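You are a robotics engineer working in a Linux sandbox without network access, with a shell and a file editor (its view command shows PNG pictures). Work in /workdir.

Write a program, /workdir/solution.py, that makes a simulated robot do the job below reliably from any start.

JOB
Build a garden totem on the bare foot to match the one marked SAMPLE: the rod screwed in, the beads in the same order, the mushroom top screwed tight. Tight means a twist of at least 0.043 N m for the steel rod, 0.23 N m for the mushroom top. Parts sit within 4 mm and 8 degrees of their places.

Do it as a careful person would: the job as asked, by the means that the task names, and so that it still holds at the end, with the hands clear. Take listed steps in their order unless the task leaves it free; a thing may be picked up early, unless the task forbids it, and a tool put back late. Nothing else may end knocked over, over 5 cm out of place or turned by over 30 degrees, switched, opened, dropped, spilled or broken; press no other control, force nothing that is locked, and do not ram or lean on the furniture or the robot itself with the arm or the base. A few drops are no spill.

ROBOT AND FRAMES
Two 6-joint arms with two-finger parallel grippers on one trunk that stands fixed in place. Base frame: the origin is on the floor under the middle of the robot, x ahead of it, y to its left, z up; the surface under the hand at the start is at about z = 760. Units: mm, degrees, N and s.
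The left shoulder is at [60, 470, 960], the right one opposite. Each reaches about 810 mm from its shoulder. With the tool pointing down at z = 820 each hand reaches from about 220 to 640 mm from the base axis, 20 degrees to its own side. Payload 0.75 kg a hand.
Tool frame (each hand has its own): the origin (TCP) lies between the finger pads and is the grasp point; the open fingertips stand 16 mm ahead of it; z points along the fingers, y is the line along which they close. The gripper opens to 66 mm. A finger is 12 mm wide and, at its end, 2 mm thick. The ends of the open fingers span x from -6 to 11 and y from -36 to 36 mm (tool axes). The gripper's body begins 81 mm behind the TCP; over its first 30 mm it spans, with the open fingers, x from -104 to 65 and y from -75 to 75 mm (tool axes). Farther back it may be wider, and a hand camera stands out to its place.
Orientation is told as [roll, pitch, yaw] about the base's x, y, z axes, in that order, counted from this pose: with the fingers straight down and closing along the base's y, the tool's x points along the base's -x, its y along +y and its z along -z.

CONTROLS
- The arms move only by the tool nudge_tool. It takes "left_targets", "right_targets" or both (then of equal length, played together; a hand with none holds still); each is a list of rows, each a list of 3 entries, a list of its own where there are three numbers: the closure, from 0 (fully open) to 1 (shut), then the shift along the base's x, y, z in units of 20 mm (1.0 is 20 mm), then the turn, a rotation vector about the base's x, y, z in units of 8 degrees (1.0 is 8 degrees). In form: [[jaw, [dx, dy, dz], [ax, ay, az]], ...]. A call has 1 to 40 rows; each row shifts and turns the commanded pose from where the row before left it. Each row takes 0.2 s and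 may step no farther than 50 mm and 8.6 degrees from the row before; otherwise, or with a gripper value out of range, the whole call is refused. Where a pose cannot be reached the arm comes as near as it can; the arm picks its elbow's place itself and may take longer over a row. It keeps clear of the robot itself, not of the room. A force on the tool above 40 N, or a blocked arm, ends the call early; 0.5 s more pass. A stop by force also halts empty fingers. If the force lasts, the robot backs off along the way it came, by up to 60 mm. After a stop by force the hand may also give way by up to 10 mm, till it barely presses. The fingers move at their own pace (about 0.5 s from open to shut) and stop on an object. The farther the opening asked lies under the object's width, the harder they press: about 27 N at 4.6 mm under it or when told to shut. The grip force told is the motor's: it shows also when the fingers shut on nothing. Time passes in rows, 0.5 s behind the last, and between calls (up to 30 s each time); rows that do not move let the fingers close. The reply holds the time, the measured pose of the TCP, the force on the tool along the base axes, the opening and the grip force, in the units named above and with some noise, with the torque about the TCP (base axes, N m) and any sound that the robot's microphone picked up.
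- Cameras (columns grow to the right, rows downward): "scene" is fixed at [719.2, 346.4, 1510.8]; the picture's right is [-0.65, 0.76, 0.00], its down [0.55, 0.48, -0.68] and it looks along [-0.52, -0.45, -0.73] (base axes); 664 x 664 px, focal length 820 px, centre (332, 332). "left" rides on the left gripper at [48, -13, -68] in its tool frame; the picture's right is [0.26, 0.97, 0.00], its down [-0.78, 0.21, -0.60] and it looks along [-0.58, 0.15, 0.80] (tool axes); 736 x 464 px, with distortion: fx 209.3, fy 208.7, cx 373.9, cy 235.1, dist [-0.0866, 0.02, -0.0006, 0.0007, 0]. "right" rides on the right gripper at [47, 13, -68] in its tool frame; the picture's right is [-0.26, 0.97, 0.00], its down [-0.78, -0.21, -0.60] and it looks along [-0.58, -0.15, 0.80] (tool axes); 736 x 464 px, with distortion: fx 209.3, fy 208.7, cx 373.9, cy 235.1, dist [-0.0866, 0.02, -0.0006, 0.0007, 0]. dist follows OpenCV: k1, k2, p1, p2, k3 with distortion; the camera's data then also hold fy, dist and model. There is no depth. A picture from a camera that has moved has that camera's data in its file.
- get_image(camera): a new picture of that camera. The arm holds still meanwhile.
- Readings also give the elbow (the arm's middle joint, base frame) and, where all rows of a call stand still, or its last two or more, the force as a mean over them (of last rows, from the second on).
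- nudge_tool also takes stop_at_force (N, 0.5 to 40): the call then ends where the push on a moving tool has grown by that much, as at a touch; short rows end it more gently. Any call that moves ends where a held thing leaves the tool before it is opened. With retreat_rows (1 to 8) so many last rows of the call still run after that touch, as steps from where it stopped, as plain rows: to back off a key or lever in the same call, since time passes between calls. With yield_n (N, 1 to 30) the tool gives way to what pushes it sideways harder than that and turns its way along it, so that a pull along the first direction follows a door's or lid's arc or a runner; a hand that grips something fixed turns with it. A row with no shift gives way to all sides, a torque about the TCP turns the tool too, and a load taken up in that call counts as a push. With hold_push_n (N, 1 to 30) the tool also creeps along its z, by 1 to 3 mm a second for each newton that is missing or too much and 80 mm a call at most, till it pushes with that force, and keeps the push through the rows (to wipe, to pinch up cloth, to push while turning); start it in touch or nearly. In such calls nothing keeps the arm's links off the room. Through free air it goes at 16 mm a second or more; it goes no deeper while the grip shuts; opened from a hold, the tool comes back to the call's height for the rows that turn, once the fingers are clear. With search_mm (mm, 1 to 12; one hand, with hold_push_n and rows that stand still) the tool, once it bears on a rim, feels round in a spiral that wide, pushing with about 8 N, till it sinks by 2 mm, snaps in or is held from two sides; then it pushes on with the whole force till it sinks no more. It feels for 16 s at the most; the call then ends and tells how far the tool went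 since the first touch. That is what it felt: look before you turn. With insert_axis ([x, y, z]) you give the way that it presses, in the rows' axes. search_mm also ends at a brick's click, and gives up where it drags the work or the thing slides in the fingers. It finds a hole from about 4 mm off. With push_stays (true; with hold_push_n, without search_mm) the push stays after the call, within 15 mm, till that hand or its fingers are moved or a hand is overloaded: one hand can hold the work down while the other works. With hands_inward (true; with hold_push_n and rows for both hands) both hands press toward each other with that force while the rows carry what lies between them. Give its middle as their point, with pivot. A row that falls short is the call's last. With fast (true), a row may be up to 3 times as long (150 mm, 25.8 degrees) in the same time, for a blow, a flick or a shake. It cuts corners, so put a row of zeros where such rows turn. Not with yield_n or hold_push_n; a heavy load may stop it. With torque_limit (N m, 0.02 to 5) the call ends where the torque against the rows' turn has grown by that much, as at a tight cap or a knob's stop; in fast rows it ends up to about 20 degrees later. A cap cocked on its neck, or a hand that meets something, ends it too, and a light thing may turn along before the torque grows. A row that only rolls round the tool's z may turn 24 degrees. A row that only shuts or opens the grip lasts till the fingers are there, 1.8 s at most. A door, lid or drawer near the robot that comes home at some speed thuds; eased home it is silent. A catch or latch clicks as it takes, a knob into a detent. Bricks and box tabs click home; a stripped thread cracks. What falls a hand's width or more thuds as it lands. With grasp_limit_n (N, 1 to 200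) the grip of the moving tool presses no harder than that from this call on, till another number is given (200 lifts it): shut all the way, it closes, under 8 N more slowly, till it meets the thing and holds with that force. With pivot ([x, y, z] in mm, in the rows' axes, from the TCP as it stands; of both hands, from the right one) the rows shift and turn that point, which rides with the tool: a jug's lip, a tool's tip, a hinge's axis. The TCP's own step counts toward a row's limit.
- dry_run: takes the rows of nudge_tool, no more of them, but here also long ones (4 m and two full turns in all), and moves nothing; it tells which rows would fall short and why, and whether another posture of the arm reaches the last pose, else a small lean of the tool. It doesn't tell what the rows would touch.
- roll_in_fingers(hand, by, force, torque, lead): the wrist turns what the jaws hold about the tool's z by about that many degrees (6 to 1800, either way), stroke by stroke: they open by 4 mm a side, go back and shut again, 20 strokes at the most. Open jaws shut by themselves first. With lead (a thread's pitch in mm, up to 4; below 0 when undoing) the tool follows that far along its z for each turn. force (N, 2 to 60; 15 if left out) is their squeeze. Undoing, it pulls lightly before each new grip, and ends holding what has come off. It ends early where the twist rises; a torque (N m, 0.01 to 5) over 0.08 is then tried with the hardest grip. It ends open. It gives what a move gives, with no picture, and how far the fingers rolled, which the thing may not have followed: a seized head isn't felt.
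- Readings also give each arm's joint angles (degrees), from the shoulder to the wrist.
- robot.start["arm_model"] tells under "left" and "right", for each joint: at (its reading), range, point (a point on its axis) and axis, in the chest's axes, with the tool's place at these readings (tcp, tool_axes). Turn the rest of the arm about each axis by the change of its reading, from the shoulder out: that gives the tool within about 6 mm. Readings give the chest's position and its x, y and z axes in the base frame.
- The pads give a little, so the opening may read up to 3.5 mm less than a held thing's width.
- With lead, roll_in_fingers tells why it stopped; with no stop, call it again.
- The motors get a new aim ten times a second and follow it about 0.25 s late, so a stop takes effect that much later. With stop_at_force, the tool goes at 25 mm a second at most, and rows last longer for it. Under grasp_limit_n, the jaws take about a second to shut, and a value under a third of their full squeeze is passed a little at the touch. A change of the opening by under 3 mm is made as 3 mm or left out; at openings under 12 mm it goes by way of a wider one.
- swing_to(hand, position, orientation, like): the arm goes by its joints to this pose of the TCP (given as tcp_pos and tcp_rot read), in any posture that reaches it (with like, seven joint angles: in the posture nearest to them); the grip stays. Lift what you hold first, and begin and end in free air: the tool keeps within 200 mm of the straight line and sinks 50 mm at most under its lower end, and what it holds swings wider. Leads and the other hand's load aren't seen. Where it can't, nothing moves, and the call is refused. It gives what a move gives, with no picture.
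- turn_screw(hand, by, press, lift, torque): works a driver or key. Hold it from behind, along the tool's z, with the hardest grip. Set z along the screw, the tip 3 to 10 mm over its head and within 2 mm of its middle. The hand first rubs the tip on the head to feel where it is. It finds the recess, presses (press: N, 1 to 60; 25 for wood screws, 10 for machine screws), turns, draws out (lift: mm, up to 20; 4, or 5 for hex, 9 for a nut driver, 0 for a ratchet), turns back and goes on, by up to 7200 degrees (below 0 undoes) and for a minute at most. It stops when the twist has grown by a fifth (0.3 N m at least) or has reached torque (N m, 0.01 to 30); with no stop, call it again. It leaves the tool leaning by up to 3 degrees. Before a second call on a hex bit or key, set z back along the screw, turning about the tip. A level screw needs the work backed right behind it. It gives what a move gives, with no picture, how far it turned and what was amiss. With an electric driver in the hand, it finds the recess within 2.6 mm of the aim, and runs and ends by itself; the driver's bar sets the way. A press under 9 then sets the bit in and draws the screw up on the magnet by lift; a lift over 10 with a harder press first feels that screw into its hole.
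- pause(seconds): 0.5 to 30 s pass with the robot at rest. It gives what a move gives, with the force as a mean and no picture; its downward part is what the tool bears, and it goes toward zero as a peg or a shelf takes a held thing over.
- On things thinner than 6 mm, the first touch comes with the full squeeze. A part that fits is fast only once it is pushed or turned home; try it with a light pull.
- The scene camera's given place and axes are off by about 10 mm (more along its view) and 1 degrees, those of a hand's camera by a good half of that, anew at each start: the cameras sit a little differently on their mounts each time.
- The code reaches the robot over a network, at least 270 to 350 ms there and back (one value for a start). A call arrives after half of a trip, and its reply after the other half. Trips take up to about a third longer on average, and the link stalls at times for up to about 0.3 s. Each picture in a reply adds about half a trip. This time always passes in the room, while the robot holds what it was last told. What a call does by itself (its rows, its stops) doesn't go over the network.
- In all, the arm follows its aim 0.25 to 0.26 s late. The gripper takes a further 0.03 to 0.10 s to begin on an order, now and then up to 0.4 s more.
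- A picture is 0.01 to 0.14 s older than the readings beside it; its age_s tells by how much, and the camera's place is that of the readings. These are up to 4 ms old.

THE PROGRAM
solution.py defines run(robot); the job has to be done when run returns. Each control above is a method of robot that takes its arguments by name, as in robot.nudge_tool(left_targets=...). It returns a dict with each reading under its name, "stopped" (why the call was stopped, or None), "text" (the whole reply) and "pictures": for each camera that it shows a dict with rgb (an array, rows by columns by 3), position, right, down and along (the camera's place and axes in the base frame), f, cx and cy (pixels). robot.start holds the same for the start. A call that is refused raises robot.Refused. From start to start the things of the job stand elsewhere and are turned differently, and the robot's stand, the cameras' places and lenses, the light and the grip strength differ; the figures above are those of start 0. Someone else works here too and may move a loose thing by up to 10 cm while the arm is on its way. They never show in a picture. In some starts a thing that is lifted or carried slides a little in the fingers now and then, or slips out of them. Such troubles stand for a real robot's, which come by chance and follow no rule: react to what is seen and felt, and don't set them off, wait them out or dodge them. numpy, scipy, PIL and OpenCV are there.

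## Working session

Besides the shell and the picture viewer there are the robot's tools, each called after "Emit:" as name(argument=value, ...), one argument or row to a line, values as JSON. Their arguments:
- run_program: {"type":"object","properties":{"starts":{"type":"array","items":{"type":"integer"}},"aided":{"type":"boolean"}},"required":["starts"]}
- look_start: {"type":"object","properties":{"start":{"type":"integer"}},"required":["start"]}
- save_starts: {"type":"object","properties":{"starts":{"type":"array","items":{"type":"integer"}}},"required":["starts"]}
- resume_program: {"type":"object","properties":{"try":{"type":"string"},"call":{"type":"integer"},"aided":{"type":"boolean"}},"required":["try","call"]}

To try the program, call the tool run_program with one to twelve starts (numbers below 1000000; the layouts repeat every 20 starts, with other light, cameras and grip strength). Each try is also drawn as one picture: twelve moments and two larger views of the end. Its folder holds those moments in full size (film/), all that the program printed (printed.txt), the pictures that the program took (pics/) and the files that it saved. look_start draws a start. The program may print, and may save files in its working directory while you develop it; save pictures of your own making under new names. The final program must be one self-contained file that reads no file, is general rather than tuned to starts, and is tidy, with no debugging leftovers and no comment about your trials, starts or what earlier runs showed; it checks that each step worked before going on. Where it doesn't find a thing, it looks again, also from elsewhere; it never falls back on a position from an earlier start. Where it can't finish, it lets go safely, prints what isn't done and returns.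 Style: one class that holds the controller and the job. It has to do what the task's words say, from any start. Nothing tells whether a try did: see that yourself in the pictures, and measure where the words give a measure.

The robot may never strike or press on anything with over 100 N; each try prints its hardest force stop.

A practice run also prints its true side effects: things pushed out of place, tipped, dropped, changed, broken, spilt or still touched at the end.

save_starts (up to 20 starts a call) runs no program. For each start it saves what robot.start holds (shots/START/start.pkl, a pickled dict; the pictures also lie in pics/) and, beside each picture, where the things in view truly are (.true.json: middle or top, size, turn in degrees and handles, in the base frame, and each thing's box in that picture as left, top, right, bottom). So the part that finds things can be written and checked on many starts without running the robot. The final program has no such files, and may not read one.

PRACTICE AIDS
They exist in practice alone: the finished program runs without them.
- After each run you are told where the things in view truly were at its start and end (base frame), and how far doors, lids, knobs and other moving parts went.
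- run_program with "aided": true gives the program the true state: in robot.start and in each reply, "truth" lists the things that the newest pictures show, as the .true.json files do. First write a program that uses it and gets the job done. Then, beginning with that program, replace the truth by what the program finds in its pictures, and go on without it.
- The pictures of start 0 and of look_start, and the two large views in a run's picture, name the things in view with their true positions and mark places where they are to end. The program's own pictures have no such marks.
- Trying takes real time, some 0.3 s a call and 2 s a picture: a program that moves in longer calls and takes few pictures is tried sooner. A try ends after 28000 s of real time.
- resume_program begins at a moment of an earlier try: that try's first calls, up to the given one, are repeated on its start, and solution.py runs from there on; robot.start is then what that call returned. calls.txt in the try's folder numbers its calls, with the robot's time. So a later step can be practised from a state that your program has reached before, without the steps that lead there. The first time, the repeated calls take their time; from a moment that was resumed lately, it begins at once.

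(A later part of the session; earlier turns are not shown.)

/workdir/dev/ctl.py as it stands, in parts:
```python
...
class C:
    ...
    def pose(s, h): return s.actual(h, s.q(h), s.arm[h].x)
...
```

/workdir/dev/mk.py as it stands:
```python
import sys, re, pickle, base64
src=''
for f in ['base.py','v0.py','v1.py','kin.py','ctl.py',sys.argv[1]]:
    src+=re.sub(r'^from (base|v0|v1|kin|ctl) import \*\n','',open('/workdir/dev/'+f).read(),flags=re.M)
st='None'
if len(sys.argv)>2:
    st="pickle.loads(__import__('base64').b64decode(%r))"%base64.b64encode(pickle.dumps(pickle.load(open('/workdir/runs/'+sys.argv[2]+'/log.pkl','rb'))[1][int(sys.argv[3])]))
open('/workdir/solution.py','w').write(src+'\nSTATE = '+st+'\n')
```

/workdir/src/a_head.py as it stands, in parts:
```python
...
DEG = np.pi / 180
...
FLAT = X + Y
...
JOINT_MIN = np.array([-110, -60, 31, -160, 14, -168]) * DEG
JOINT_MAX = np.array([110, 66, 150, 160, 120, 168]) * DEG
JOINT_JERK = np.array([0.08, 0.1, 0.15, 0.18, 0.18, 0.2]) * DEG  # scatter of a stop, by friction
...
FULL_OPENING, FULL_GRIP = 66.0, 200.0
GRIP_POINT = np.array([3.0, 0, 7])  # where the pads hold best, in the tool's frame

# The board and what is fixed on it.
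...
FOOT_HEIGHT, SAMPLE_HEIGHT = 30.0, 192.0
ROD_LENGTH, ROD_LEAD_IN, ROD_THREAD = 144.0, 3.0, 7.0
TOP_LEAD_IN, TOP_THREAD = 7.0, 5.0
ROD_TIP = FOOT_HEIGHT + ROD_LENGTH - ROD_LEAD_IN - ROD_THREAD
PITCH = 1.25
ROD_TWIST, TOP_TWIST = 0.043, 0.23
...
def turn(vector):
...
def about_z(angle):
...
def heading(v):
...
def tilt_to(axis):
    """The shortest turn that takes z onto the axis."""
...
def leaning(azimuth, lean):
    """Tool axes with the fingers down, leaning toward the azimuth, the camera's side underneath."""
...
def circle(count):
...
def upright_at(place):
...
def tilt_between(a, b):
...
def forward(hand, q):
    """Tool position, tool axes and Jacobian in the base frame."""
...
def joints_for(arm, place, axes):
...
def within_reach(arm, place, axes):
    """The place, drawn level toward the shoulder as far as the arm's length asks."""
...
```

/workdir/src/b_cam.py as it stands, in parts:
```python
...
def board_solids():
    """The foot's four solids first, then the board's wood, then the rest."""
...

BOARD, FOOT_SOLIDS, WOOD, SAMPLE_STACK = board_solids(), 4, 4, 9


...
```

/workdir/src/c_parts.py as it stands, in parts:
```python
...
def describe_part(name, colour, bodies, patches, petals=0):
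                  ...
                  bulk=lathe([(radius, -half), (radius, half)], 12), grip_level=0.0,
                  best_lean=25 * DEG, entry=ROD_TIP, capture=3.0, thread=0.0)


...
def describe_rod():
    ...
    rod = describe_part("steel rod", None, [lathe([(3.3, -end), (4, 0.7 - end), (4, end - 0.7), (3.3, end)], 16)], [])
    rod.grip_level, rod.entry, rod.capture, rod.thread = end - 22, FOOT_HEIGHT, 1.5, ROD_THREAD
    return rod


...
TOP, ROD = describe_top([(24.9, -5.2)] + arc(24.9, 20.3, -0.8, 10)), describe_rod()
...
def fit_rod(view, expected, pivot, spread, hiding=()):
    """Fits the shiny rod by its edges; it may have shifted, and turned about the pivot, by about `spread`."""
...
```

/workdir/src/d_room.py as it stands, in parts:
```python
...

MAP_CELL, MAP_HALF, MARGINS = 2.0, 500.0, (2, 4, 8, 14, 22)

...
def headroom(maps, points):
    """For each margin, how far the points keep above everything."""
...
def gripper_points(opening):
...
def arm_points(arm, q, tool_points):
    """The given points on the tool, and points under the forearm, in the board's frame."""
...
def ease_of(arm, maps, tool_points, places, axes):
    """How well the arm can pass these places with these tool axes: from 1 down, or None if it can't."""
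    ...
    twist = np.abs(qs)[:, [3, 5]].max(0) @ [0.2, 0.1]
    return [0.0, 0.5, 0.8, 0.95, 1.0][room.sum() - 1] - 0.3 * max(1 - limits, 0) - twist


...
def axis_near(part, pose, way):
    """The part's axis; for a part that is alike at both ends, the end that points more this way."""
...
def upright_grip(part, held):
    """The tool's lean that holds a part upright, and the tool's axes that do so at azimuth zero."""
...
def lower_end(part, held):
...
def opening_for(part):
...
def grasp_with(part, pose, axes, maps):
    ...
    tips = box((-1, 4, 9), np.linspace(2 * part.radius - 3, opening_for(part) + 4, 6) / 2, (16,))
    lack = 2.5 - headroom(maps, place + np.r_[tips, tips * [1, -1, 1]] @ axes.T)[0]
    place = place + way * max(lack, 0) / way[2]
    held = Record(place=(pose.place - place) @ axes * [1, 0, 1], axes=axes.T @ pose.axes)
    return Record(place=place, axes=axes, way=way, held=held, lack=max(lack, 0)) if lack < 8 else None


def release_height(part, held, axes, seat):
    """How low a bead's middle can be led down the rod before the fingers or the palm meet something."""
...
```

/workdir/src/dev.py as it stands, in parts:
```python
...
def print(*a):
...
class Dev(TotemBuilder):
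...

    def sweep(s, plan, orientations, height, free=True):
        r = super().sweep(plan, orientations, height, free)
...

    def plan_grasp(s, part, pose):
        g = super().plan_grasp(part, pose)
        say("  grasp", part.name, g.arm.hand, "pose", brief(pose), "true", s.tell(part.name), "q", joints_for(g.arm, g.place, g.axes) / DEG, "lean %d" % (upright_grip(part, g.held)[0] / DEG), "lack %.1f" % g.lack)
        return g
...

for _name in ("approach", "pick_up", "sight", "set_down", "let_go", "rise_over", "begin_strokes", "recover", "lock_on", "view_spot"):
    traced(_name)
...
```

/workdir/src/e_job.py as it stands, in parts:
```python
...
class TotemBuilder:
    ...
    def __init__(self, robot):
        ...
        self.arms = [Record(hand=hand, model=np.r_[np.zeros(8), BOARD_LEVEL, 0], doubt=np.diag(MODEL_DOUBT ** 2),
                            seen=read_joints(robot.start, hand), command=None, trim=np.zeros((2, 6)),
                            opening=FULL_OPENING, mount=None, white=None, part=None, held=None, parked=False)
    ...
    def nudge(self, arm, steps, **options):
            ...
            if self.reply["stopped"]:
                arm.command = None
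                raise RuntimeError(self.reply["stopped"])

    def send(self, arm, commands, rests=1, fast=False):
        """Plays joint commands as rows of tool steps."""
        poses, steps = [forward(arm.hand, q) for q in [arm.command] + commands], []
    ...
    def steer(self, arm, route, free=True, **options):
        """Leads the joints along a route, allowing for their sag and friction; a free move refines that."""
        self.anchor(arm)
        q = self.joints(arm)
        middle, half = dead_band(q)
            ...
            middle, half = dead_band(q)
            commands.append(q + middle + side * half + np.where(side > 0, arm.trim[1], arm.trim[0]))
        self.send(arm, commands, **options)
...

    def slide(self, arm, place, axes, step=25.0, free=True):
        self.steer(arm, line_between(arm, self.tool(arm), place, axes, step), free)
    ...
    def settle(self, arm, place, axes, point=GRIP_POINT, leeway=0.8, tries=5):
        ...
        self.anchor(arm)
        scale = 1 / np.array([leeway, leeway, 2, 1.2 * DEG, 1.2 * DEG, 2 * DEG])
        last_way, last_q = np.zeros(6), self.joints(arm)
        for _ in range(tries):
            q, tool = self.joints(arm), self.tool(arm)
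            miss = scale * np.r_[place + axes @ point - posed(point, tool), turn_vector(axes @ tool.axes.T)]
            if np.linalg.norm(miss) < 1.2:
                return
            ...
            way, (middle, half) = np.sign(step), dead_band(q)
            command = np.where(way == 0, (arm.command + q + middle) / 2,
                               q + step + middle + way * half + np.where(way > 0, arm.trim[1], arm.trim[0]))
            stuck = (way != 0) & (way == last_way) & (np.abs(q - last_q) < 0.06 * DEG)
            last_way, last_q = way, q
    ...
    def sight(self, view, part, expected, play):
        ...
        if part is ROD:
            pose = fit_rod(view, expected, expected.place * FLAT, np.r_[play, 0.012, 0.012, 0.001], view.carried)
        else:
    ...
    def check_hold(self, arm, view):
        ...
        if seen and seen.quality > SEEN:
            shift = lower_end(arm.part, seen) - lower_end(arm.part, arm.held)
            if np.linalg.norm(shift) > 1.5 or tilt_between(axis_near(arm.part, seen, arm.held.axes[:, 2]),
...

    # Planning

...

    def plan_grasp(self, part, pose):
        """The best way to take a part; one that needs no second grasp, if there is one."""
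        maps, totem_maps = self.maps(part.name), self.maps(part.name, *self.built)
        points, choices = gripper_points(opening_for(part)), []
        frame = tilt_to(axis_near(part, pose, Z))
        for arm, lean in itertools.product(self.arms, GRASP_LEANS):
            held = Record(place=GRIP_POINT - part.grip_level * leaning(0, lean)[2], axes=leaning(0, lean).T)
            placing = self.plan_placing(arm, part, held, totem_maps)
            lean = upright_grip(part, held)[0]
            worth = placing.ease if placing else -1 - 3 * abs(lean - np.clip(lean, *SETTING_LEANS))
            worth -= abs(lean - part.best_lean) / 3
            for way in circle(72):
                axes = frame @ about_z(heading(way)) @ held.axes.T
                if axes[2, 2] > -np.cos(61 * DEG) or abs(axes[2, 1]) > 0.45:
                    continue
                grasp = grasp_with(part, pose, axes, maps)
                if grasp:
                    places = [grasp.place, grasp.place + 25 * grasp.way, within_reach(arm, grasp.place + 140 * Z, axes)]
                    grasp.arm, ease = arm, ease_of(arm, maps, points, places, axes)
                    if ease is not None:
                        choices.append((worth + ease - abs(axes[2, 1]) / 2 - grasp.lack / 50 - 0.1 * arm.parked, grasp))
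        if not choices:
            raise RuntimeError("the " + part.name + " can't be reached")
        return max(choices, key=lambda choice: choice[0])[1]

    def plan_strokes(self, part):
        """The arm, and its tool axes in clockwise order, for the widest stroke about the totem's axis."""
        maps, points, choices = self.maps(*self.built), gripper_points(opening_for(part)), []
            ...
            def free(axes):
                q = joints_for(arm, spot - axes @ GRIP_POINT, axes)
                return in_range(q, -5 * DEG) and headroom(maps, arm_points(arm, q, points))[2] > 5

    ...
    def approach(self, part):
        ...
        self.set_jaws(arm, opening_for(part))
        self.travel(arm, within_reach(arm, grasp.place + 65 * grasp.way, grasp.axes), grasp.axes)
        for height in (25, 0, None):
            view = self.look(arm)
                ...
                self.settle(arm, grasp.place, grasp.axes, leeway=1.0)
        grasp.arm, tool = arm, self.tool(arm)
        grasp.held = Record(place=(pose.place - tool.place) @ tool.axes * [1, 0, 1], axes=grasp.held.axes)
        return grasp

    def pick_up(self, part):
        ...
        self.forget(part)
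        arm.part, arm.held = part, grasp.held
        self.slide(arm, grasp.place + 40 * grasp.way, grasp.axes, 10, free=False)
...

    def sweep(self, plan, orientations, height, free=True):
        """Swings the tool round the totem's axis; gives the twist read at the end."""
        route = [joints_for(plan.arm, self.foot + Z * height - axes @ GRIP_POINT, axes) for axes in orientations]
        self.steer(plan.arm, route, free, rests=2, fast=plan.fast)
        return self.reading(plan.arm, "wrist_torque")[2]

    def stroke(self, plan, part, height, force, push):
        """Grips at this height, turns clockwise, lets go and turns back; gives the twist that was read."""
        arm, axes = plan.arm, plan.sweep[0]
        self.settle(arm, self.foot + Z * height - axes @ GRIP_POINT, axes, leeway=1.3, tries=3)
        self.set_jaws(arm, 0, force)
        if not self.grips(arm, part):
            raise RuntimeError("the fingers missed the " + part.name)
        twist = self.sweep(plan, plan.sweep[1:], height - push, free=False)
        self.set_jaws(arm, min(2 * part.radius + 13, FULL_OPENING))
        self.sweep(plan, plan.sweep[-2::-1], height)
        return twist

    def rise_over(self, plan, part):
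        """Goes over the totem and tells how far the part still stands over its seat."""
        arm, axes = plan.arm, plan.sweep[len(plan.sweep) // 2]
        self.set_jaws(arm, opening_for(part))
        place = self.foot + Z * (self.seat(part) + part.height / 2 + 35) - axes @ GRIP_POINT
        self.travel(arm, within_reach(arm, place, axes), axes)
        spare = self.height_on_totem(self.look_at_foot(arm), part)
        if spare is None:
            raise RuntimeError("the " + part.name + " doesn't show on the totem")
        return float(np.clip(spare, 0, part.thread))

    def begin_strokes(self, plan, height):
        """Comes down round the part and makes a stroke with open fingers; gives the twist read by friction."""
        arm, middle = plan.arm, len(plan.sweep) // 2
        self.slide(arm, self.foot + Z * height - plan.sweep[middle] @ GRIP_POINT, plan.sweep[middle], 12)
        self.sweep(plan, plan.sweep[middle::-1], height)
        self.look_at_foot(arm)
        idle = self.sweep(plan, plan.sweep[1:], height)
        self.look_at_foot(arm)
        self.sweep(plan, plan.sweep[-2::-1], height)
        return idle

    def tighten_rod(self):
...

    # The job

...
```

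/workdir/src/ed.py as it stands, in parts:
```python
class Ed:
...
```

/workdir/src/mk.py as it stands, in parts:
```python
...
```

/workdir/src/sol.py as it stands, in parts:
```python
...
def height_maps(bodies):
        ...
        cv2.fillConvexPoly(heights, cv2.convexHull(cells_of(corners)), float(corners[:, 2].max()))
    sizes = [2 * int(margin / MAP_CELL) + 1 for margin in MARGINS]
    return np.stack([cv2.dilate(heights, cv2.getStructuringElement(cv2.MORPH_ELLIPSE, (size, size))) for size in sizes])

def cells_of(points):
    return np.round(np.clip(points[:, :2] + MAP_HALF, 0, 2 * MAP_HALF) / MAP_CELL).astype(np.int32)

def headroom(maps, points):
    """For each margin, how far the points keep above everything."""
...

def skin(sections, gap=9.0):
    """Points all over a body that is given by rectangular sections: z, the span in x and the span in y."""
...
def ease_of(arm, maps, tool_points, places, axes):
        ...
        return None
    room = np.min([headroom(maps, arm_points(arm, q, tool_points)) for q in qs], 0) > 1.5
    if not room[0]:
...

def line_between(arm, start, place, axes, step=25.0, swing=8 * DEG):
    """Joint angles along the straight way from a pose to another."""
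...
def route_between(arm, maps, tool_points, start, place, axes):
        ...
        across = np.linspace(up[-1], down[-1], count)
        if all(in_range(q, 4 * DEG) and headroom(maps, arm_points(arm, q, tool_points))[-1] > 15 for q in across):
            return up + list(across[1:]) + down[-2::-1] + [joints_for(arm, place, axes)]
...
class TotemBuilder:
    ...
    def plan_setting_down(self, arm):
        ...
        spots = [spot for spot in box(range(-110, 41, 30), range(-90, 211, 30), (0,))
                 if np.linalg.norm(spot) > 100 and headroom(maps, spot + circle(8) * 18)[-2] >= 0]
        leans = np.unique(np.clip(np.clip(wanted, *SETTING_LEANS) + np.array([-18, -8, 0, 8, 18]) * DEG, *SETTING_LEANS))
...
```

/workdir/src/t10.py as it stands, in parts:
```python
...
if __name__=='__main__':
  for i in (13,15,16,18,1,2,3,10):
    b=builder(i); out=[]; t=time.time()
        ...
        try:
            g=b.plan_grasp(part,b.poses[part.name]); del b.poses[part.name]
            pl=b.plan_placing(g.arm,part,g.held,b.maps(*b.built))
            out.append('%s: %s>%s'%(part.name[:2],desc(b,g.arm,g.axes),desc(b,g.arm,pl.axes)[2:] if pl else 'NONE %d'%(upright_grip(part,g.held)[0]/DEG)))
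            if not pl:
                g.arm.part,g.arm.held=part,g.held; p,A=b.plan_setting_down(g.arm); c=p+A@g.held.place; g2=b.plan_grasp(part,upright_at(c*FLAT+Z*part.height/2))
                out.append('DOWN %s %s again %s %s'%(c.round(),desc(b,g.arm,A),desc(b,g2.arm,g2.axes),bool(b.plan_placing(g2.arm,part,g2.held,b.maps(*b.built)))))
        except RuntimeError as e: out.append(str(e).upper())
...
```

```bash
cd /workdir/src; cat > p2.py <<'E'
from ed import Ed
with Ed('d_room.py') as e:
    e.rep("MARGINS = 2.0, 500.0, (2, 4, 8, 14, 22)","MARGINS = 2.0, 500.0, (0, 2, 4, 8, 14, 22)")
    e.rep("return [0.0, 0.5, 0.8, 0.95, 1.0][room.sum() - 1]","return [-1.5, 0.0, 0.5, 0.8, 0.95, 1.0][room.sum() - 1]")
    e.rep("np.r_[tips, tips * [1, -1, 1]] @ axes.T)[0]","np.r_[tips, tips * [1, -1, 1]] @ axes.T)[1]")
    e.between('    held = Record(place=(pose.place - place)','def release_height','''    return Record(place=place, axes=axes, way=way, pose=pose, lack=max(lack, 0)) if lack < 8 else None


def pinched(pose, tool):
    """How a part in this pose sits in the tool once the fingers have shut and squared it."""
    axes = tool.axes.T @ pose.axes
    return Record(place=(pose.place - tool.place) @ tool.axes * [1, 0, 1],
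                  axes=turn(np.cross(axes[:, 2], axes[:, 2] * [1, 0, 1])) @ axes)


''')
with Ed('c_parts.py') as e:
    e.rep("best_lean=25 * DEG, entry=ROD_TIP, capture=3.0, thread=0.0)","best_lean=25 * DEG, entry=ROD_TIP, capture=3.0, least_slide=2.5, thread=0.0)")
    e.rep("    rod.grip_level, rod.entry, rod.capture, rod.thread = end - 22, FOOT_HEIGHT, 1.5, ROD_THREAD","    rod.grip_level, rod.entry, rod.capture, rod.least_slide, rod.thread = end - 22, FOOT_HEIGHT, 1.5, 4.5, ROD_THREAD")
with Ed('b_cam.py') as e:
    e.rep("BOARD, FOOT_SOLIDS, WOOD, SAMPLE_STACK = board_solids(), 4, 4, 9","BOARD, FOOT_SOLIDS, WOOD, SAMPLE_STACK = board_solids(), 4, 4, 9\nROD_SOCKETS = [BOARD[1].corners, BOARD[10].corners]")
with Ed('e_job.py') as e:
    e.rep("trim=np.zeros((2, 6))","trim=np.zeros(6)")
    e.rep('''                arm.command = None
                raise RuntimeError(self.reply["stopped"])
''','''                arm.command = None
                if arm.part or "left the tool" not in self.reply["stopped"]:
                    raise RuntimeError(self.reply["stopped"])
                return
''')
    e.between('            commands.append(q + middle + side','    def slide','''            commands.append(q + middle + side * (half + arm.trim))
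        self.send(arm, commands, **options)
        if free and arm.command is not None:
            if np.linalg.norm(forward(arm.hand, q)[0] - self.reading(arm, "tcp_pos")) > 12:
                arm.command = None
                raise RuntimeError("the " + arm.hand + " arm doesn't get where it should")
            short = (q - self.joints(arm)) * (np.abs(run) > DEG)
            short /= max(1, np.abs(short).max() / (0.4 * DEG))
            arm.command = arm.command - 0.45 * short
            arm.trim = np.clip(arm.trim + 0.12 * short * np.sign(run), -0.2 * DEG, 0.3 * DEG)

''')
    e.rep('''            command = np.where(way == 0, (arm.command + q + middle) / 2,
                               q + step + middle + way * half + np.where(way > 0, arm.trim[1], arm.trim[0]))
''','''            command = np.where(way == 0, (arm.command + q + middle) / 2, q + step + middle + way * (half + arm.trim))
''')
    e.rep('''        self.anchor(arm)
        scale = 1 /''','''        scale = 1 /''')
    e.rep('''        for _ in range(tries):
            q, tool = self.joints(arm), self.tool(arm)
''','''        for _ in range(tries):
            self.anchor(arm)
            q, tool = self.joints(arm), self.tool(arm)
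''')
    e.rep("pose = fit_rod(view, expected, expected.place * FLAT, np.r_[play, 0.012, 0.012, 0.001], view.carried)",
          "spread = np.r_[play, 0.012, 0.012, 0.001]\n            pose = fit_rod(view, expected, expected.place * FLAT, spread, view.carried + ROD_SOCKETS)")
    e.between('            shift = lower_end(arm.part, seen)','    # Planning','''            shift = np.linalg.norm(lower_end(arm.part, seen) - lower_end(arm.part, arm.held))
            axis = arm.held.axes[:, 2]
            if shift > arm.part.least_slide or tilt_between(axis_near(arm.part, seen, axis), axis) > 6 * DEG:
                arm.held = seen

''')
    e.between('    def plan_grasp','    def plan_strokes','''    def plan_grasp(self, part, pose):
        """The best way to take a part; one that needs no second grasp, if there is one."""
        maps, totem_maps = self.maps(part.name), self.maps(part.name, *self.built)
        points, frame, holds = gripper_points(opening_for(part)), tilt_to(axis_near(part, pose, Z)), []
        for arm, lean in itertools.product(self.arms, GRASP_LEANS):
            held = Record(place=GRIP_POINT - part.grip_level * leaning(0, lean)[2], axes=leaning(0, lean).T)
            placing, lean = self.plan_placing(arm, part, held, totem_maps), upright_grip(part, held)[0]
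            worth = placing.ease if placing else -1 - 3 * abs(lean - np.clip(lean, *SETTING_LEANS))
            holds.append((arm, held.axes.T, worth - abs(lean - part.best_lean) / 3 - 0.1 * arm.parked))
        for count in (72, 360):
            choices = []
            for (arm, hold, worth), way in itertools.product(holds, circle(count)):
                axes = frame @ about_z(heading(way)) @ hold
                grasp = axes[2, 2] < -np.cos(61 * DEG) and abs(axes[2, 1]) < 0.45 and grasp_with(part, pose, axes, maps)
                if grasp:
                    places = [grasp.place, grasp.place + 25 * grasp.way, within_reach(arm, grasp.place + 140 * Z, axes)]
                    grasp.arm, grasp.ease = arm, ease_of(arm, maps, points, places, axes)
                    if grasp.ease is not None:
                        choices.append((worth + grasp.ease - abs(axes[2, 1]) / 2 - grasp.lack / 50, grasp))
            best = max(choices, key=lambda choice: choice[0], default=(0, None))[1]
            if best and best.ease > 0:
                break
        if not best:
            raise RuntimeError("the " + part.name + " can't be reached")
        return best

''')
    e.rep("headroom(maps, arm_points(arm, q, points))[2] > 5","headroom(maps, arm_points(arm, q, points))[3] > 5")
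    e.rep("q = joints_for(arm, spot - axes @ GRIP_POINT, axes)\n                return","q = joints_for(arm, spot - axes @ TURNING_POINT, axes)\n                return")
    e.rep('''        self.travel(arm, within_reach(arm, grasp.place + 65 * grasp.way, grasp.axes), grasp.axes)
''','''        if grasp.ease < 0.3:
            self.travel(arm, within_reach(arm, grasp.place + 140 * Z, grasp.axes), grasp.axes)
            self.look(arm)
            self.slide(arm, grasp.place + 65 * grasp.way, grasp.axes, 12)
        else:
            self.travel(arm, within_reach(arm, grasp.place + 65 * grasp.way, grasp.axes), grasp.axes)
''')
    e.rep('''        grasp.arm, tool = arm, self.tool(arm)
        grasp.held = Record(place=(pose.place - tool.place) @ tool.axes * [1, 0, 1], axes=grasp.held.axes)
        return grasp
''','''        grasp.arm = arm
        return grasp
''')
    e.rep("arm.part, arm.held = part, grasp.held","arm.part, arm.held = part, pinched(grasp.pose, self.tool(arm))")
    e.between('    def sweep','    # The job','''    def sweep(self, plan, orientations, height, free=True):
        """Swings the tool round the totem's axis; gives the twist read at the end."""
        route = [joints_for(plan.arm, self.foot + Z * height - axes @ TURNING_POINT, axes) for axes in orientations]
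        self.steer(plan.arm, route, free, rests=2, fast=plan.fast)
        return self.reading(plan.arm, "wrist_torque")[2]

    def stroke(self, plan, part, height, force, push):
        """Grips at this height, turns clockwise, lets go and turns back; gives the twist that was read."""
        arm, axes = plan.arm, plan.sweep[0]
        self.settle(arm, self.foot + Z * height - axes @ TURNING_POINT, axes, TURNING_POINT, 1.3, 3)
        self.set_jaws(arm, 0, force)
        if not self.grips(arm, part):
            raise RuntimeError("the fingers missed the " + part.name)
        twist = self.sweep(plan, plan.sweep[1:], height - push, free=False)
        self.set_jaws(arm, min(2 * part.radius + 13, FULL_OPENING))
        self.sweep(plan, plan.sweep[-2::-1], height)
        return twist

    def spare_thread(self, part):
        """Looks from the side how far a part still stands over its seat."""
        for aside in (0, 0.6, -0.6):
            spare = self.height_on_totem(self.view_spot(Z * (ROD_TIP - 20), 150, 40 * DEG, aside), part)
            if spare is not None:
                return float(np.clip(spare, 0, part.thread))
        raise RuntimeError("the " + part.name + " doesn't show on the totem")

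    def begin_strokes(self, plan, part, height):
        """Comes down round the part and makes a stroke with open fingers; gives the twist read by friction."""
        arm, middle = plan.arm, len(plan.sweep) // 2
        axes = plan.sweep[middle]
        self.set_jaws(arm, opening_for(part))
        self.travel(arm, within_reach(arm, self.foot + Z * (height + 55) - axes @ TURNING_POINT, axes), axes)
        self.look_at_foot(arm)
        self.slide(arm, self.foot + Z * height - axes @ TURNING_POINT, axes, 12)
        self.sweep(plan, plan.sweep[middle::-1], height)
        self.look_at_foot(arm)
        idle = self.sweep(plan, plan.sweep[1:], height)
        self.look_at_foot(arm)
        self.sweep(plan, plan.sweep[-2::-1], height)
        return idle

    def tighten_rod(self):
        """The rod's small twist drowns in the joints' friction: turns on till it shows home, then some more."""
        plan = self.plan_strokes(ROD)
        for _ in range(4):
            spare = self.spare_thread(ROD)
            home, height = spare < 1.5, self.seat(ROD) + ROD.grip_level + spare
            self.begin_strokes(plan, ROD, height)
            for done in np.arange(0, spare + (2 if home else 0.5), PITCH * plan.angle / (2 * np.pi)):
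                self.stroke(plan, ROD, height - min(done, spare), FULL_GRIP, 4 if spare - done > 3 else 1.5)
            if home:
                self.poses[ROD.name] = upright_at(self.foot + Z * self.seat(ROD))
                return
        raise RuntimeError("the rod doesn't go down its thread")

    def tighten_top(self):
        """Turns the top till the fingers slip on it at a twist well over the one asked for."""
        plan, spare = self.plan_strokes(TOP), self.spare_thread(TOP)
        height = self.seat(TOP) + TOP.grip_level + spare
        idle, force, firm = self.begin_strokes(plan, TOP, height), 14.0, 0
        for done in np.arange(0, 2 * TOP_THREAD + 2, PITCH * plan.angle / (2 * np.pi)):
            twist = self.stroke(plan, TOP, height - min(done, spare), force, 3 if spare - done > 2 else 1.5) - idle
            firm = firm + 1 if twist > 1.5 * TOP_TWIST else 0
            if firm == 2:
                break
            if not firm and (twist > 0.7 * TOP_TWIST or done > spare + 2):
                force += 3
        if self.spare_thread(TOP) > 2 or firm < 2:
            raise RuntimeError("the top doesn't screw tight")

''')
with Ed('a_head.py') as e:
    e.rep("GRIP_POINT = np.array([3.0, 0, 7])  # where the pads hold best, in the tool's frame","GRIP_POINT = np.array([3.0, 0, 7])  # where the pads hold best, in the tool's frame\nTURNING_POINT = GRIP_POINT * Z")
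with Ed('dev.py') as e:
    e.rep('"rise_over"','"spare_thread"')
    e.rep('''"lean %d" % (upright_grip(part, g.held)[0] / DEG), "lack %.1f" % g.lack)''','''"lean %d" % (upright_grip(part, pinched(pose, g))[0] / DEG), "lack %.1f ease %.1f" % (g.lack, g.ease))''')
with Ed('t10.py') as e:
    e.rep("del b.poses[part.name]\n","g.held=pinched(g.pose,g); del b.poses[part.name]\n")
    e.rep("b.plan_placing(g2.arm,part,g2.held,","b.plan_placing(g2.arm,part,pinched(g2.pose,g2),")
    e.rep("out.append('%s: %s>%s'%(part.name[:2],","out.append('%s %.1f: %s>%s'%(part.name[:2],g.ease,")
    e.rep("for i in (13,15,16,18,1,2,3,10):","for i in (16,13,18):")
E
python3 p2.py; python3 mk.py; python3 t10.py
```

```text
16 st 0.8: r az -23 l 40>az   0 l 39 | [l az  55 l 29 112] | bl 0.6: r az-143 l 40>az   0 l 39 | THE YELLOW BEAD CAN'T BE REACHED | gr 1.0: l az -12 l 25>az   0 l 25 | pi 0.8: l az  12 l 25>az   0 l 25 | pu 0.7: l az  42 l 25>az   0 l 25 | mu 1.0: l az  12 l 25>az   0 l 25 | [l az  55 l 38 112] 8s
13 st 0.9: r az  -9 l 47>az   0 l 47 | [r az  40 l 46 80] | bl 0.7: r az -34 l 40>az   0 l 39 | ye 1.0: l az   0 l 18>NONE 18 | DOWN [-110.  210.    9.] l az -10 l 18 again r az  85 l 40 True | gr 0.7: r az  75 l 40>az   0 l 39 | pi 0.6: r az 148 l 23>az   0 l 39 | pu 0.4: r az  10 l 40>az   0 l 39 | mu 0.7: r az  85 l 40>az   0 l 39 | [r az  40 l 46 80] 7s
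18 st 1.0: r az  -4 l 17>az   0 l 17 | [r az 119 l  0 239] | bl 1.0: l az -10 l 25>az   0 l 25 | ye 1.0: r az   5 l 25>az   0 l 25 | gr 0.6: r az -89 l  9>az   0 l  9 | pi 0.6: l az 144 l 25>az   0 l 25 | pu 0.5: l az-130 l 25>az   0 l 25 | mu 0.6: l az  75 l-16>NONE 119 | DOWN [-110.    0.   25.] l az  51 l 59 again r az  10 l 18 True | [r az 119 l  0 239] 8s
```

```bash
cd /workdir/src; cat > t13.py <<'E'
from t10 import *
b=builder(16); part=BEADS[1]; pose=b.poses[part.name]; print(pose.place,[shoulder_of(a) for a in b.arms], b.arms[0].model[6:])
b.poses[ROD.name]=upright_at(Z*92); b.poses['blue bead']=upright_at(Z*45); maps=b.maps(part.name); pts=gripper_points(66)
print({k:v.place for k,v in b.poses.items()})
arm=b.arms[1]
for lean in (18,25,32,40,47,55):
    row=[]
    for az in range(-10,16,2):
        A=leaning(az*DEG,lean*DEG); g=grasp_with(part,pose,A,maps)
        if not g: row.append('   g    '); continue
        q=joints_for(arm,g.place,A); 
        if not in_range(q): row.append('   R    '); continue
        P=arm_points(arm,q,pts); h=headroom(maps,P)
        d1=(np.linalg.norm(P[:,:2],axis=1)-4)[P[:,2]<166].min(); d2=(np.linalg.norm((P-SAMPLE)[:,:2],axis=1)-26)[P[:,2]<194].min()
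        row.append('%2d/%2d %s'%(d1,d2,'ok' if h[0]>1.5 else '--')+('' if in_range(joints_for(arm,g.place+25*g.way,A)) else 'r'))
    print(lean,' '.join(row))
E
python3 t13.py
```

```text
[ 66. -82.   8.] [array([-465.,  420.,  190.]), array([-465., -520.,  190.])] [525.  50. 770.   0.]
{'steel rod': array([ 0.,  0., 92.]), 'blue bead': array([ 0.,  0., 45.]), 'yellow bead': array([ 66., -82.,   8.]), 'green bead': array([-124.,  -93.,   18.]), 'pink bead': array([-93.,  25.,   8.]), 'purple bead': array([-172.,   35.,    3.]), 'mushroom top': array([ 17., 151.,  20.])}
18    R        R        R        R        R        R        R        R        R        R        R        R        g    
25    R        R        R        R        R        R        R        R        R        R        R        R        R    
32    R        R        R        R        R        R        R        R        R        R        R        R        R    
40    R        R        R        R        R        R        R        R      9/-2 -- 11/-3 -- 13/-5 -- 14/-7 -- 16/-9 --
47    R        R        R        R        R        R      5/ 1 --  7/ 0 --  9/-2 -- 11/-3 -- 13/-5 -- 14/-7 -- 16/-9 --
55    R        R        R        R        R      3/ 7 --  5/ 4 --  7/ 2 --  9/ 0 -- 11/-3 -- 13/-5 -- 15/-7 -- 18/-9 --
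```

Emit:
look_start(
  start=16,
)

```text
t: 0.0
left_tcp_pos: [325.7, 136.0, 986.9]
left_tcp_rot: [0.7, 0.5, -0.2]
left_wrist_force: [-0.8, -0.3, -0.2]
left_wrist_torque: [0.04, 0.08, 0.03]
left_grip_width: 65.9
left_grasp_force: 0.1
left_joint angles: [51.5, 14.7, 0.0, 84.6, 0.0, 81.7, 51.2]
left_elbow: [143.0, 365.0, 1235.0]
right_tcp_pos: [330.6, -122.0, 1032.7]
right_tcp_rot: [-0.5, 0.5, 0.2]
right_wrist_force: [-0.3, 0.4, -0.2]
right_wrist_torque: [-0.01, 0.02, 0.04]
right_grip_width: 65.9
right_grasp_force: 0.0
right_joint angles: [52.1, 16.8, 0.0, 72.8, 0.2, 91.1, 51.8]
right_elbow: [148.0, -357.1, 1230.2]
chest position: [-0.0, 0.1, 960.1]
chest axes: [[1.0, -0.0002, 0.0], [0.0002, 1.0, 0.0], [0.0, 0.0, 1.0]]
pictures: runs/019_start16/pics/000_scene.png, runs/019_start16/pics/000_right.png, runs/019_start16/pics/000_left.png
```

View /workdir/runs/019_start16/pics/000_scene.png

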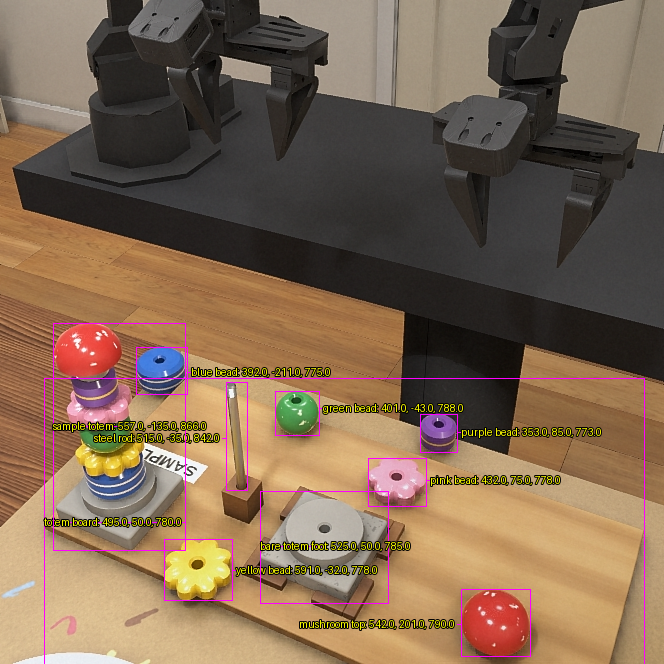

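```bash
cd /workdir/src; cat > t13.py <<'E'
from t10 import *
b=builder(16); part=BEADS[1]; pose=b.poses[part.name]
b.poses[ROD.name]=upright_at(Z*92); b.poses['blue bead']=upright_at(Z*45); maps=b.maps(part.name); pts=gripper_points(66)
arm=b.arms[1]
for lean in (38,41,44,47,50):
    for az in (0,2):
        A=leaning(az*DEG,lean*DEG); g=grasp_with(part,pose,A,maps)
        q=joints_for(arm,g.place,A); P=arm_points(arm,q,pts); c,r=cells_of(P).T; H=P[:,2]-maps[0,r,c]; k=H.argmin()
        low=(H<1.5)
        d1=(np.linalg.norm(P[:,:2],axis=1)-4)[P[:,2]<166].min(); d2=(np.linalg.norm((P-SAMPLE)[:,:2],axis=1)-26)[P[:,2]<194].min()
        print(lean,az,g.place.round(),(q/DEG).round(),'%.1f %.1f'%(d1,d2),low.sum(),pts[low[:len(pts)]].round()[:3].tolist(),H[low][:3].round())
E
python3 t13.py
```

```text
38 0 [ 64. -82.  21.] [ 47.  70.  31. -33.  56.  60.] 3.3 2.0 7 [[17.0, 60.0, -63.0], [26.0, 60.0, -51.0], [25.0, 60.0, -57.0]] [ -0. -15. -10.]
38 2 [ 64. -82.  21.] [ 47.  69.  34. -33.  53.  59.] 5.3 0.8 7 [[25.0, 60.0, -57.0], [23.0, 60.0, -63.0], [-20.0, -75.0, -74.0]] [ -10.   -4. -101.]
41 0 [ 64. -82.  20.] [ 48.  68.  36. -38.  52.  65.] 3.0 2.1 6 [[19.0, 60.0, -57.0], [17.0, 60.0, -63.0], [26.0, 60.0, -51.0]] [ -9.  -3. -18.]
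41 2 [ 64. -82.  20.] [ 47.  67.  39. -38.  50.  64.] 5.3 0.8 8 [[17.0, 60.0, -63.0], [26.0, 60.0, -51.0], [25.0, 60.0, -57.0]] [ -3. -18. -13.]
44 0 [ 63. -82.  20.] [ 48.  67.  40. -43.  49.  71.] 3.0 2.6 18 [[20.0, 42.0, -18.0], [20.0, 46.0, -18.0], [20.0, 49.0, -18.0]] [1. 1. 1.]
44 2 [ 63. -82.  20.] [ 48.  66.  43. -43.  47.  70.] 5.3 0.8 16 [[20.0, 42.0, -18.0], [20.0, 46.0, -18.0], [20.0, 49.0, -18.0]] [1. 1. 1.]
47 0 [ 63. -82.  20.] [ 49.  66.  44. -49.  47.  76.] 3.0 3.6 34 [[20.0, 42.0, -18.0], [20.0, 46.0, -18.0], [28.0, 54.0, -45.0]] [-0. -0.  0.]
47 2 [ 63. -82.  20.] [ 49.  65.  46. -49.  45.  75.] 5.3 1.4 30 [[20.0, 42.0, -18.0], [20.0, 46.0, -18.0], [28.0, 54.0, -45.0]] [-0. -0.  0.]
50 0 [ 63. -82.  20.] [ 49.  66.  46. -55.  45.  82.] 3.0 5.0 46 [[16.0, 49.0, -18.0], [20.0, 57.0, -38.0], [20.0, 42.0, -18.0]] [ 1. -1. -2.]
50 2 [ 63. -82.  20.] [ 49.  64.  49. -55.  43.  81.] 5.3 2.5 42 [[16.0, 49.0, -18.0], [20.0, 57.0, -38.0], [20.0, 42.0, -18.0]] [ 1. -1. -2.]
```

```bash
cd /workdir/src; cat > p2.py <<'E'
from ed import Ed
with Ed('a_head.py') as e:
    e.rep("JOINT_MAX = np.array([110, 66, 150","JOINT_MAX = np.array([110, 68.5, 150")
with Ed('e_job.py') as e:
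    e.rep("points, frame, holds = gripper_points(opening_for(part)), tilt_to(axis_near(part, pose, Z)), []","frame, holds = tilt_to(axis_near(part, pose, Z)), []")
    e.rep('''        for count in (72, 360):
            choices = []
''','''        for count, opening in ((72, opening_for(part)), (360, 2 * part.radius + 7)):
            points, choices = gripper_points(opening), []
''')
    e.rep("grasp.arm, grasp.ease = arm, ease_of(arm, maps, points, places, axes)","grasp.arm, grasp.opening, grasp.ease = arm, opening, ease_of(arm, maps, points, places, axes)")
    e.rep('''        self.set_jaws(arm, opening_for(part))
        if grasp.ease < 0.3:''','''        self.set_jaws(arm, grasp.opening)
        if grasp.ease < 0.3:''')
with Ed('t10.py') as e:
    e.rep("for i in (16,13,18):","for i in (16,2,3,10,15,0):")
E
python3 p2.py; python3 mk.py; python3 t10.py
```

```text
16 st 0.8: r az -23 l 40>az   0 l 39 | [l az  55 l 29 112] | bl 0.6: r az-143 l 40>az   0 l 39 | THE YELLOW BEAD CAN'T BE REACHED | gr 1.0: l az -12 l 25>az   0 l 25 | pi 0.8: l az  12 l 25>az   0 l 25 | pu 0.7: l az  42 l 25>az   0 l 25 | mu 1.0: l az  12 l 25>az   0 l 25 | [l az  55 l 38 112] 9s
2 st 1.0: l az  -5 l 25>az   0 l 25 | [l az 119 l  0 239] | bl 0.9: r az   8 l 32>az   0 l 32 | ye 1.0: l az  -5 l  0>az   0 l  0 | gr 1.0: l az -20 l 25>az   0 l 25 | pi 1.0: l az  24 l  0>az   0 l  0 | pu 0.2: l az   4 l  0>az   0 l  0 | mu 0.9: l az -20 l 10>az   0 l  9 | [l az 119 l  0 239] 10s
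3 st 1.0: l az  -5 l 32>az   0 l 32 | [l az 119 l  0 239] | bl 0.8: l az-111 l  9>az   0 l 25 | ye 0.7: l az -30 l 25>az   0 l 25 | gr 0.4: l az   9 l 32>az   0 l 32 | pi 1.0: l az  14 l 10>az   0 l  9 | pu 0.8: l az -40 l 10>az   0 l  9 | mu 1.0: l az   9 l  9>az   0 l  9 | [l az 119 l  0 239] 8s
10 st 1.0: r az  -4 l 17>az   0 l 17 | [r az 119 l  0 239] | bl 1.0: l az -15 l 32>az   0 l 32 | ye 0.7: l az 115 l 11>az   0 l 24 | gr 0.5: r az -79 l 25>az   0 l 25 | pi 0.7: l az-144 l  9>az   0 l 25 | pu 0.8: l az   9 l 25>az   0 l 25 | mu 1.0: r az  10 l 18>az   0 l 17 | [r az 119 l  0 239] 8s
15 st 1.0: l az  -5 l 32>az   0 l 32 | [l az 119 l  0 239] | bl 0.9: l az -82 l 12>az   0 l 25 | ye 0.9: l az   9 l 17>az   0 l 17 | gr 0.0: l az -44 l 25>az   0 l 25 | pi 1.0: l az  24 l 18>az   0 l 17 | pu 0.8: l az -50 l 10>az   0 l  9 | mu 1.0: l az -10 l 18>az   0 l 17 | [l az 119 l  0 239] 13s
0 st 1.0: r az  -4 l 17>az   0 l 17 | [r az 119 l  0 239] | bl 1.0: l az -10 l 25>az   0 l 25 | ye 1.0: l az -15 l 32>az   0 l 32 | gr 0.7: r az-109 l 10>az   0 l  9 | pi 0.6: l az -55 l 25>az   0 l 25 | pu 1.0: l az   9 l 25>az   0 l 25 | mu 0.9: r az  15 l 40>az   0 l 39 | [r az 119 l  0 239] 9s
```

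```bash
cd /workdir/src; sed -i 's/gripper_points(66)/gripper_points(61.8)/; s/for lean in (38,41,44,47,50)/for lean in (40,42,44)/; s/for az in (0,2)/for az in (-1,0,1,2)/' t13.py; python3 t13.py
```

```text
40 -1 [ 64. -82.  21.] [ 48.  70.  33. -36.  55.  64.] 1.9 2.7 2 [[23.0, 58.0, -63.0], [22.0, 58.0, -69.0]] [-6. -0.]
40 0 [ 64. -82.  21.] [ 48.  69.  34. -36.  53.  64.] 3.0 2.0 3 [[25.0, 58.0, -57.0], [23.0, 58.0, -63.0], [22.0, 58.0, -69.0]] [-12.  -6.  -0.]
40 1 [ 64. -82.  21.] [ 47.  68.  36. -36.  52.  63.] 4.2 1.4 4 [[22.0, 58.0, -69.0], [-20.0, -75.0, -74.0], [-22.0, -75.0, -83.0]] [  -0. -102.  -94.]
40 2 [ 64. -82.  21.] [ 47.  67.  37. -36.  51.  63.] 5.5 0.8 4 [[22.0, 58.0, -69.0], [-20.0, -75.0, -74.0], [-22.0, -75.0, -83.0]] [  -0. -102.  -94.]
42 -1 [ 64. -82.  20.] [ 48.  69.  36. -40.  52.  68.] 1.9 3.0 4 [[16.0, 58.0, -69.0], [25.0, 58.0, -57.0], [23.0, 58.0, -63.0]] [  1. -14.  -8.]
42 0 [ 64. -82.  20.] [ 48.  68.  38. -40.  51.  67.] 3.0 2.2 6 [[26.0, 55.0, -38.0], [17.0, 58.0, -63.0], [16.0, 58.0, -69.0]] [ 1. -4.  1.]
42 1 [ 64. -82.  20.] [ 48.  67.  39. -40.  50.  67.] 4.3 1.4 2 [[22.0, 58.0, -69.0], [-20.0, -75.0, -74.0]] [  -3. -103.]
42 2 [ 64. -82.  20.] [ 48.  66.  40. -40.  49.  66.] 5.3 0.8 5 [[26.0, 55.0, -38.0], [23.0, 58.0, -63.0], [22.0, 58.0, -69.0]] [ 1. -8. -3.]
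44 -1 [ 63. -82.  20.] [ 49.  68.  39. -43.  51.  71.] 1.9 3.6 11 [[20.0, 44.0, -18.0], [20.0, 47.0, -18.0], [17.0, 58.0, -63.0]] [ 1.  1. -7.]
44 0 [ 63. -82.  20.] [ 48.  67.  40. -43.  49.  71.] 3.0 2.6 13 [[20.0, 44.0, -18.0], [20.0, 47.0, -18.0], [26.0, 55.0, -38.0]] [ 1.  1. -0.]
44 1 [ 63. -82.  20.] [ 48.  66.  42. -43.  48.  70.] 4.2 1.7 8 [[20.0, 44.0, -18.0], [20.0, 47.0, -18.0], [16.0, 58.0, -69.0]] [ 1.  1. -1.]
44 2 [ 63. -82.  20.] [ 48.  66.  43. -43.  47.  70.] 5.3 0.8 9 [[20.0, 44.0, -18.0], [20.0, 47.0, -18.0], [26.0, 55.0, -38.0]] [ 1.  1. -0.]
```

```bash
cd /workdir/src; cat > p2.py <<'E'
from ed import Ed
with Ed('d_room.py') as e:
    e.rep("MAP_CELL, MAP_HALF, MARGINS = 2.0, 500.0, (0, 2, 4, 8, 14, 22)","MAP_CELL, MAP_HALF = 2.0, 500.0\nEASE_OF_MARGIN = {22: 1.1, 14: 1.05, 8: 0.9, 4: 0.6, 2: 0.1, 0: -1.0, -2: -2.0}")
    e.between('    sizes = [2 * int(margin','def cells_of','''    return {margin: cv2.morphologyEx(heights, cv2.MORPH_DILATE if margin > 0 else cv2.MORPH_ERODE, disc_of(abs(margin)))
            for margin in EASE_OF_MARGIN}


def disc_of(radius):
    return cv2.getStructuringElement(cv2.MORPH_ELLIPSE, (2 * int(radius / MAP_CELL) + 1,) * 2)


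''')
    e.between('def headroom','def skin','''def headroom(heights, points):
    """How far each point keeps above the map."""
    columns, rows = cells_of(points).T
    return points[:, 2] - heights[rows, columns]


''')
    e.between('    room = np.min([headroom','def line_between','''    points = np.concatenate([arm_points(arm, q, tool_points) for q in qs])
    limits = np.minimum(qs - JOINT_MIN, JOINT_MAX - qs).min() / (12 * DEG)
    strain, crowding = 0.3 * max(1 - limits, 0) + np.abs(qs)[:, [3, 5]].max(0) @ [0.2, 0.1], 10
    for margin, ease in EASE_OF_MARGIN.items():
        close = headroom(maps[margin], points) < 1.5
        if not close.any():
            return ease - strain - 0.2 * crowding / (crowding + 10)
        points, crowding = points[close], close.sum()
    return None


''')
    e.rep("headroom(maps, arm_points(arm, q, tool_points))[-1] > 15","headroom(maps[22], arm_points(arm, q, tool_points)).min() > 15")
    e.rep("headroom(maps, place + np.r_[tips, tips * [1, -1, 1]] @ axes.T)[1]","headroom(maps[2], place + np.r_[tips, tips * [1, -1, 1]] @ axes.T).min()")
with Ed('e_job.py') as e:
    e.rep("headroom(maps, arm_points(arm, q, points))[3] > 5","headroom(maps[8], arm_points(arm, q, points)).min() > 5")
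    e.rep("headroom(maps, spot + circle(8) * 18)[-2] >= 0","headroom(maps[14], spot + circle(8) * 18).min() >= 0")
with Ed('t10.py') as e:
    e.rep("for i in (16,2,3,10,15,0):","for i in (16,2,15):")
E
python3 p2.py; python3 mk.py; grep -n "headroom" sol.py; python3 t10.py
```

```text
847:def headroom(heights, points):
895:        close = headroom(maps[margin], points) < 1.5
919:        if all(in_range(q, 4 * DEG) and headroom(maps[22], arm_points(arm, q, tool_points)).min() > 15 for q in across):
950:    lack = 2.5 - headroom(maps[2], place + np.r_[tips, tips * [1, -1, 1]] @ axes.T).min()
1338:                return in_range(q, -5 * DEG) and headroom(maps[8], arm_points(arm, q, points)).min() > 5
1412:                 if np.linalg.norm(spot) > 100 and headroom(maps[14], spot + circle(8) * 18).min() >= 0]
16 st 0.9: r az -18 l 40>az   0 l 39 | [l az  55 l 29 112] | bl 0.6: r az-148 l 40>az   0 l 39 | ye -2.6: r az -46 l 40>az   0 l 39 | gr 1.0: l az -12 l 25>az   0 l 25 | pi 0.8: l az  27 l 25>az   0 l 25 | pu 0.7: l az  42 l 25>az   0 l 25 | mu 1.0: l az  12 l 25>az   0 l 25 | [l az  55 l 38 112] 8s
2 st 1.0: l az  -5 l 25>az   0 l 25 | [l az 119 l  0 239] | bl 0.9: r az   8 l 32>az   0 l 32 | ye 1.0: l az  -5 l  0>az   0 l  0 | gr 1.0: l az -20 l 25>az   0 l 25 | pi 1.0: l az  24 l  0>az   0 l  0 | pu 0.2: l az   4 l  0>az   0 l  0 | mu 0.9: l az -20 l 18>az   0 l 17 | [l az 119 l  0 239] 7s
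15 st 1.0: l az  -5 l 32>az   0 l 32 | [l az 119 l  0 239] | bl 0.9: l az -82 l 12>az   0 l 25 | ye 0.9: l az -10 l 18>az   0 l 17 | gr 0.0: l az -44 l 25>az   0 l 25 | pi 1.0: l az  24 l 18>az   0 l 17 | pu 0.8: l az -50 l 10>az   0 l  9 | mu 1.0: l az -10 l 18>az   0 l 17 | [l az 119 l  0 239] 10s
```

```bash
cd /workdir/src; python3 mk.py dev.py
```

```text
(no output)
```

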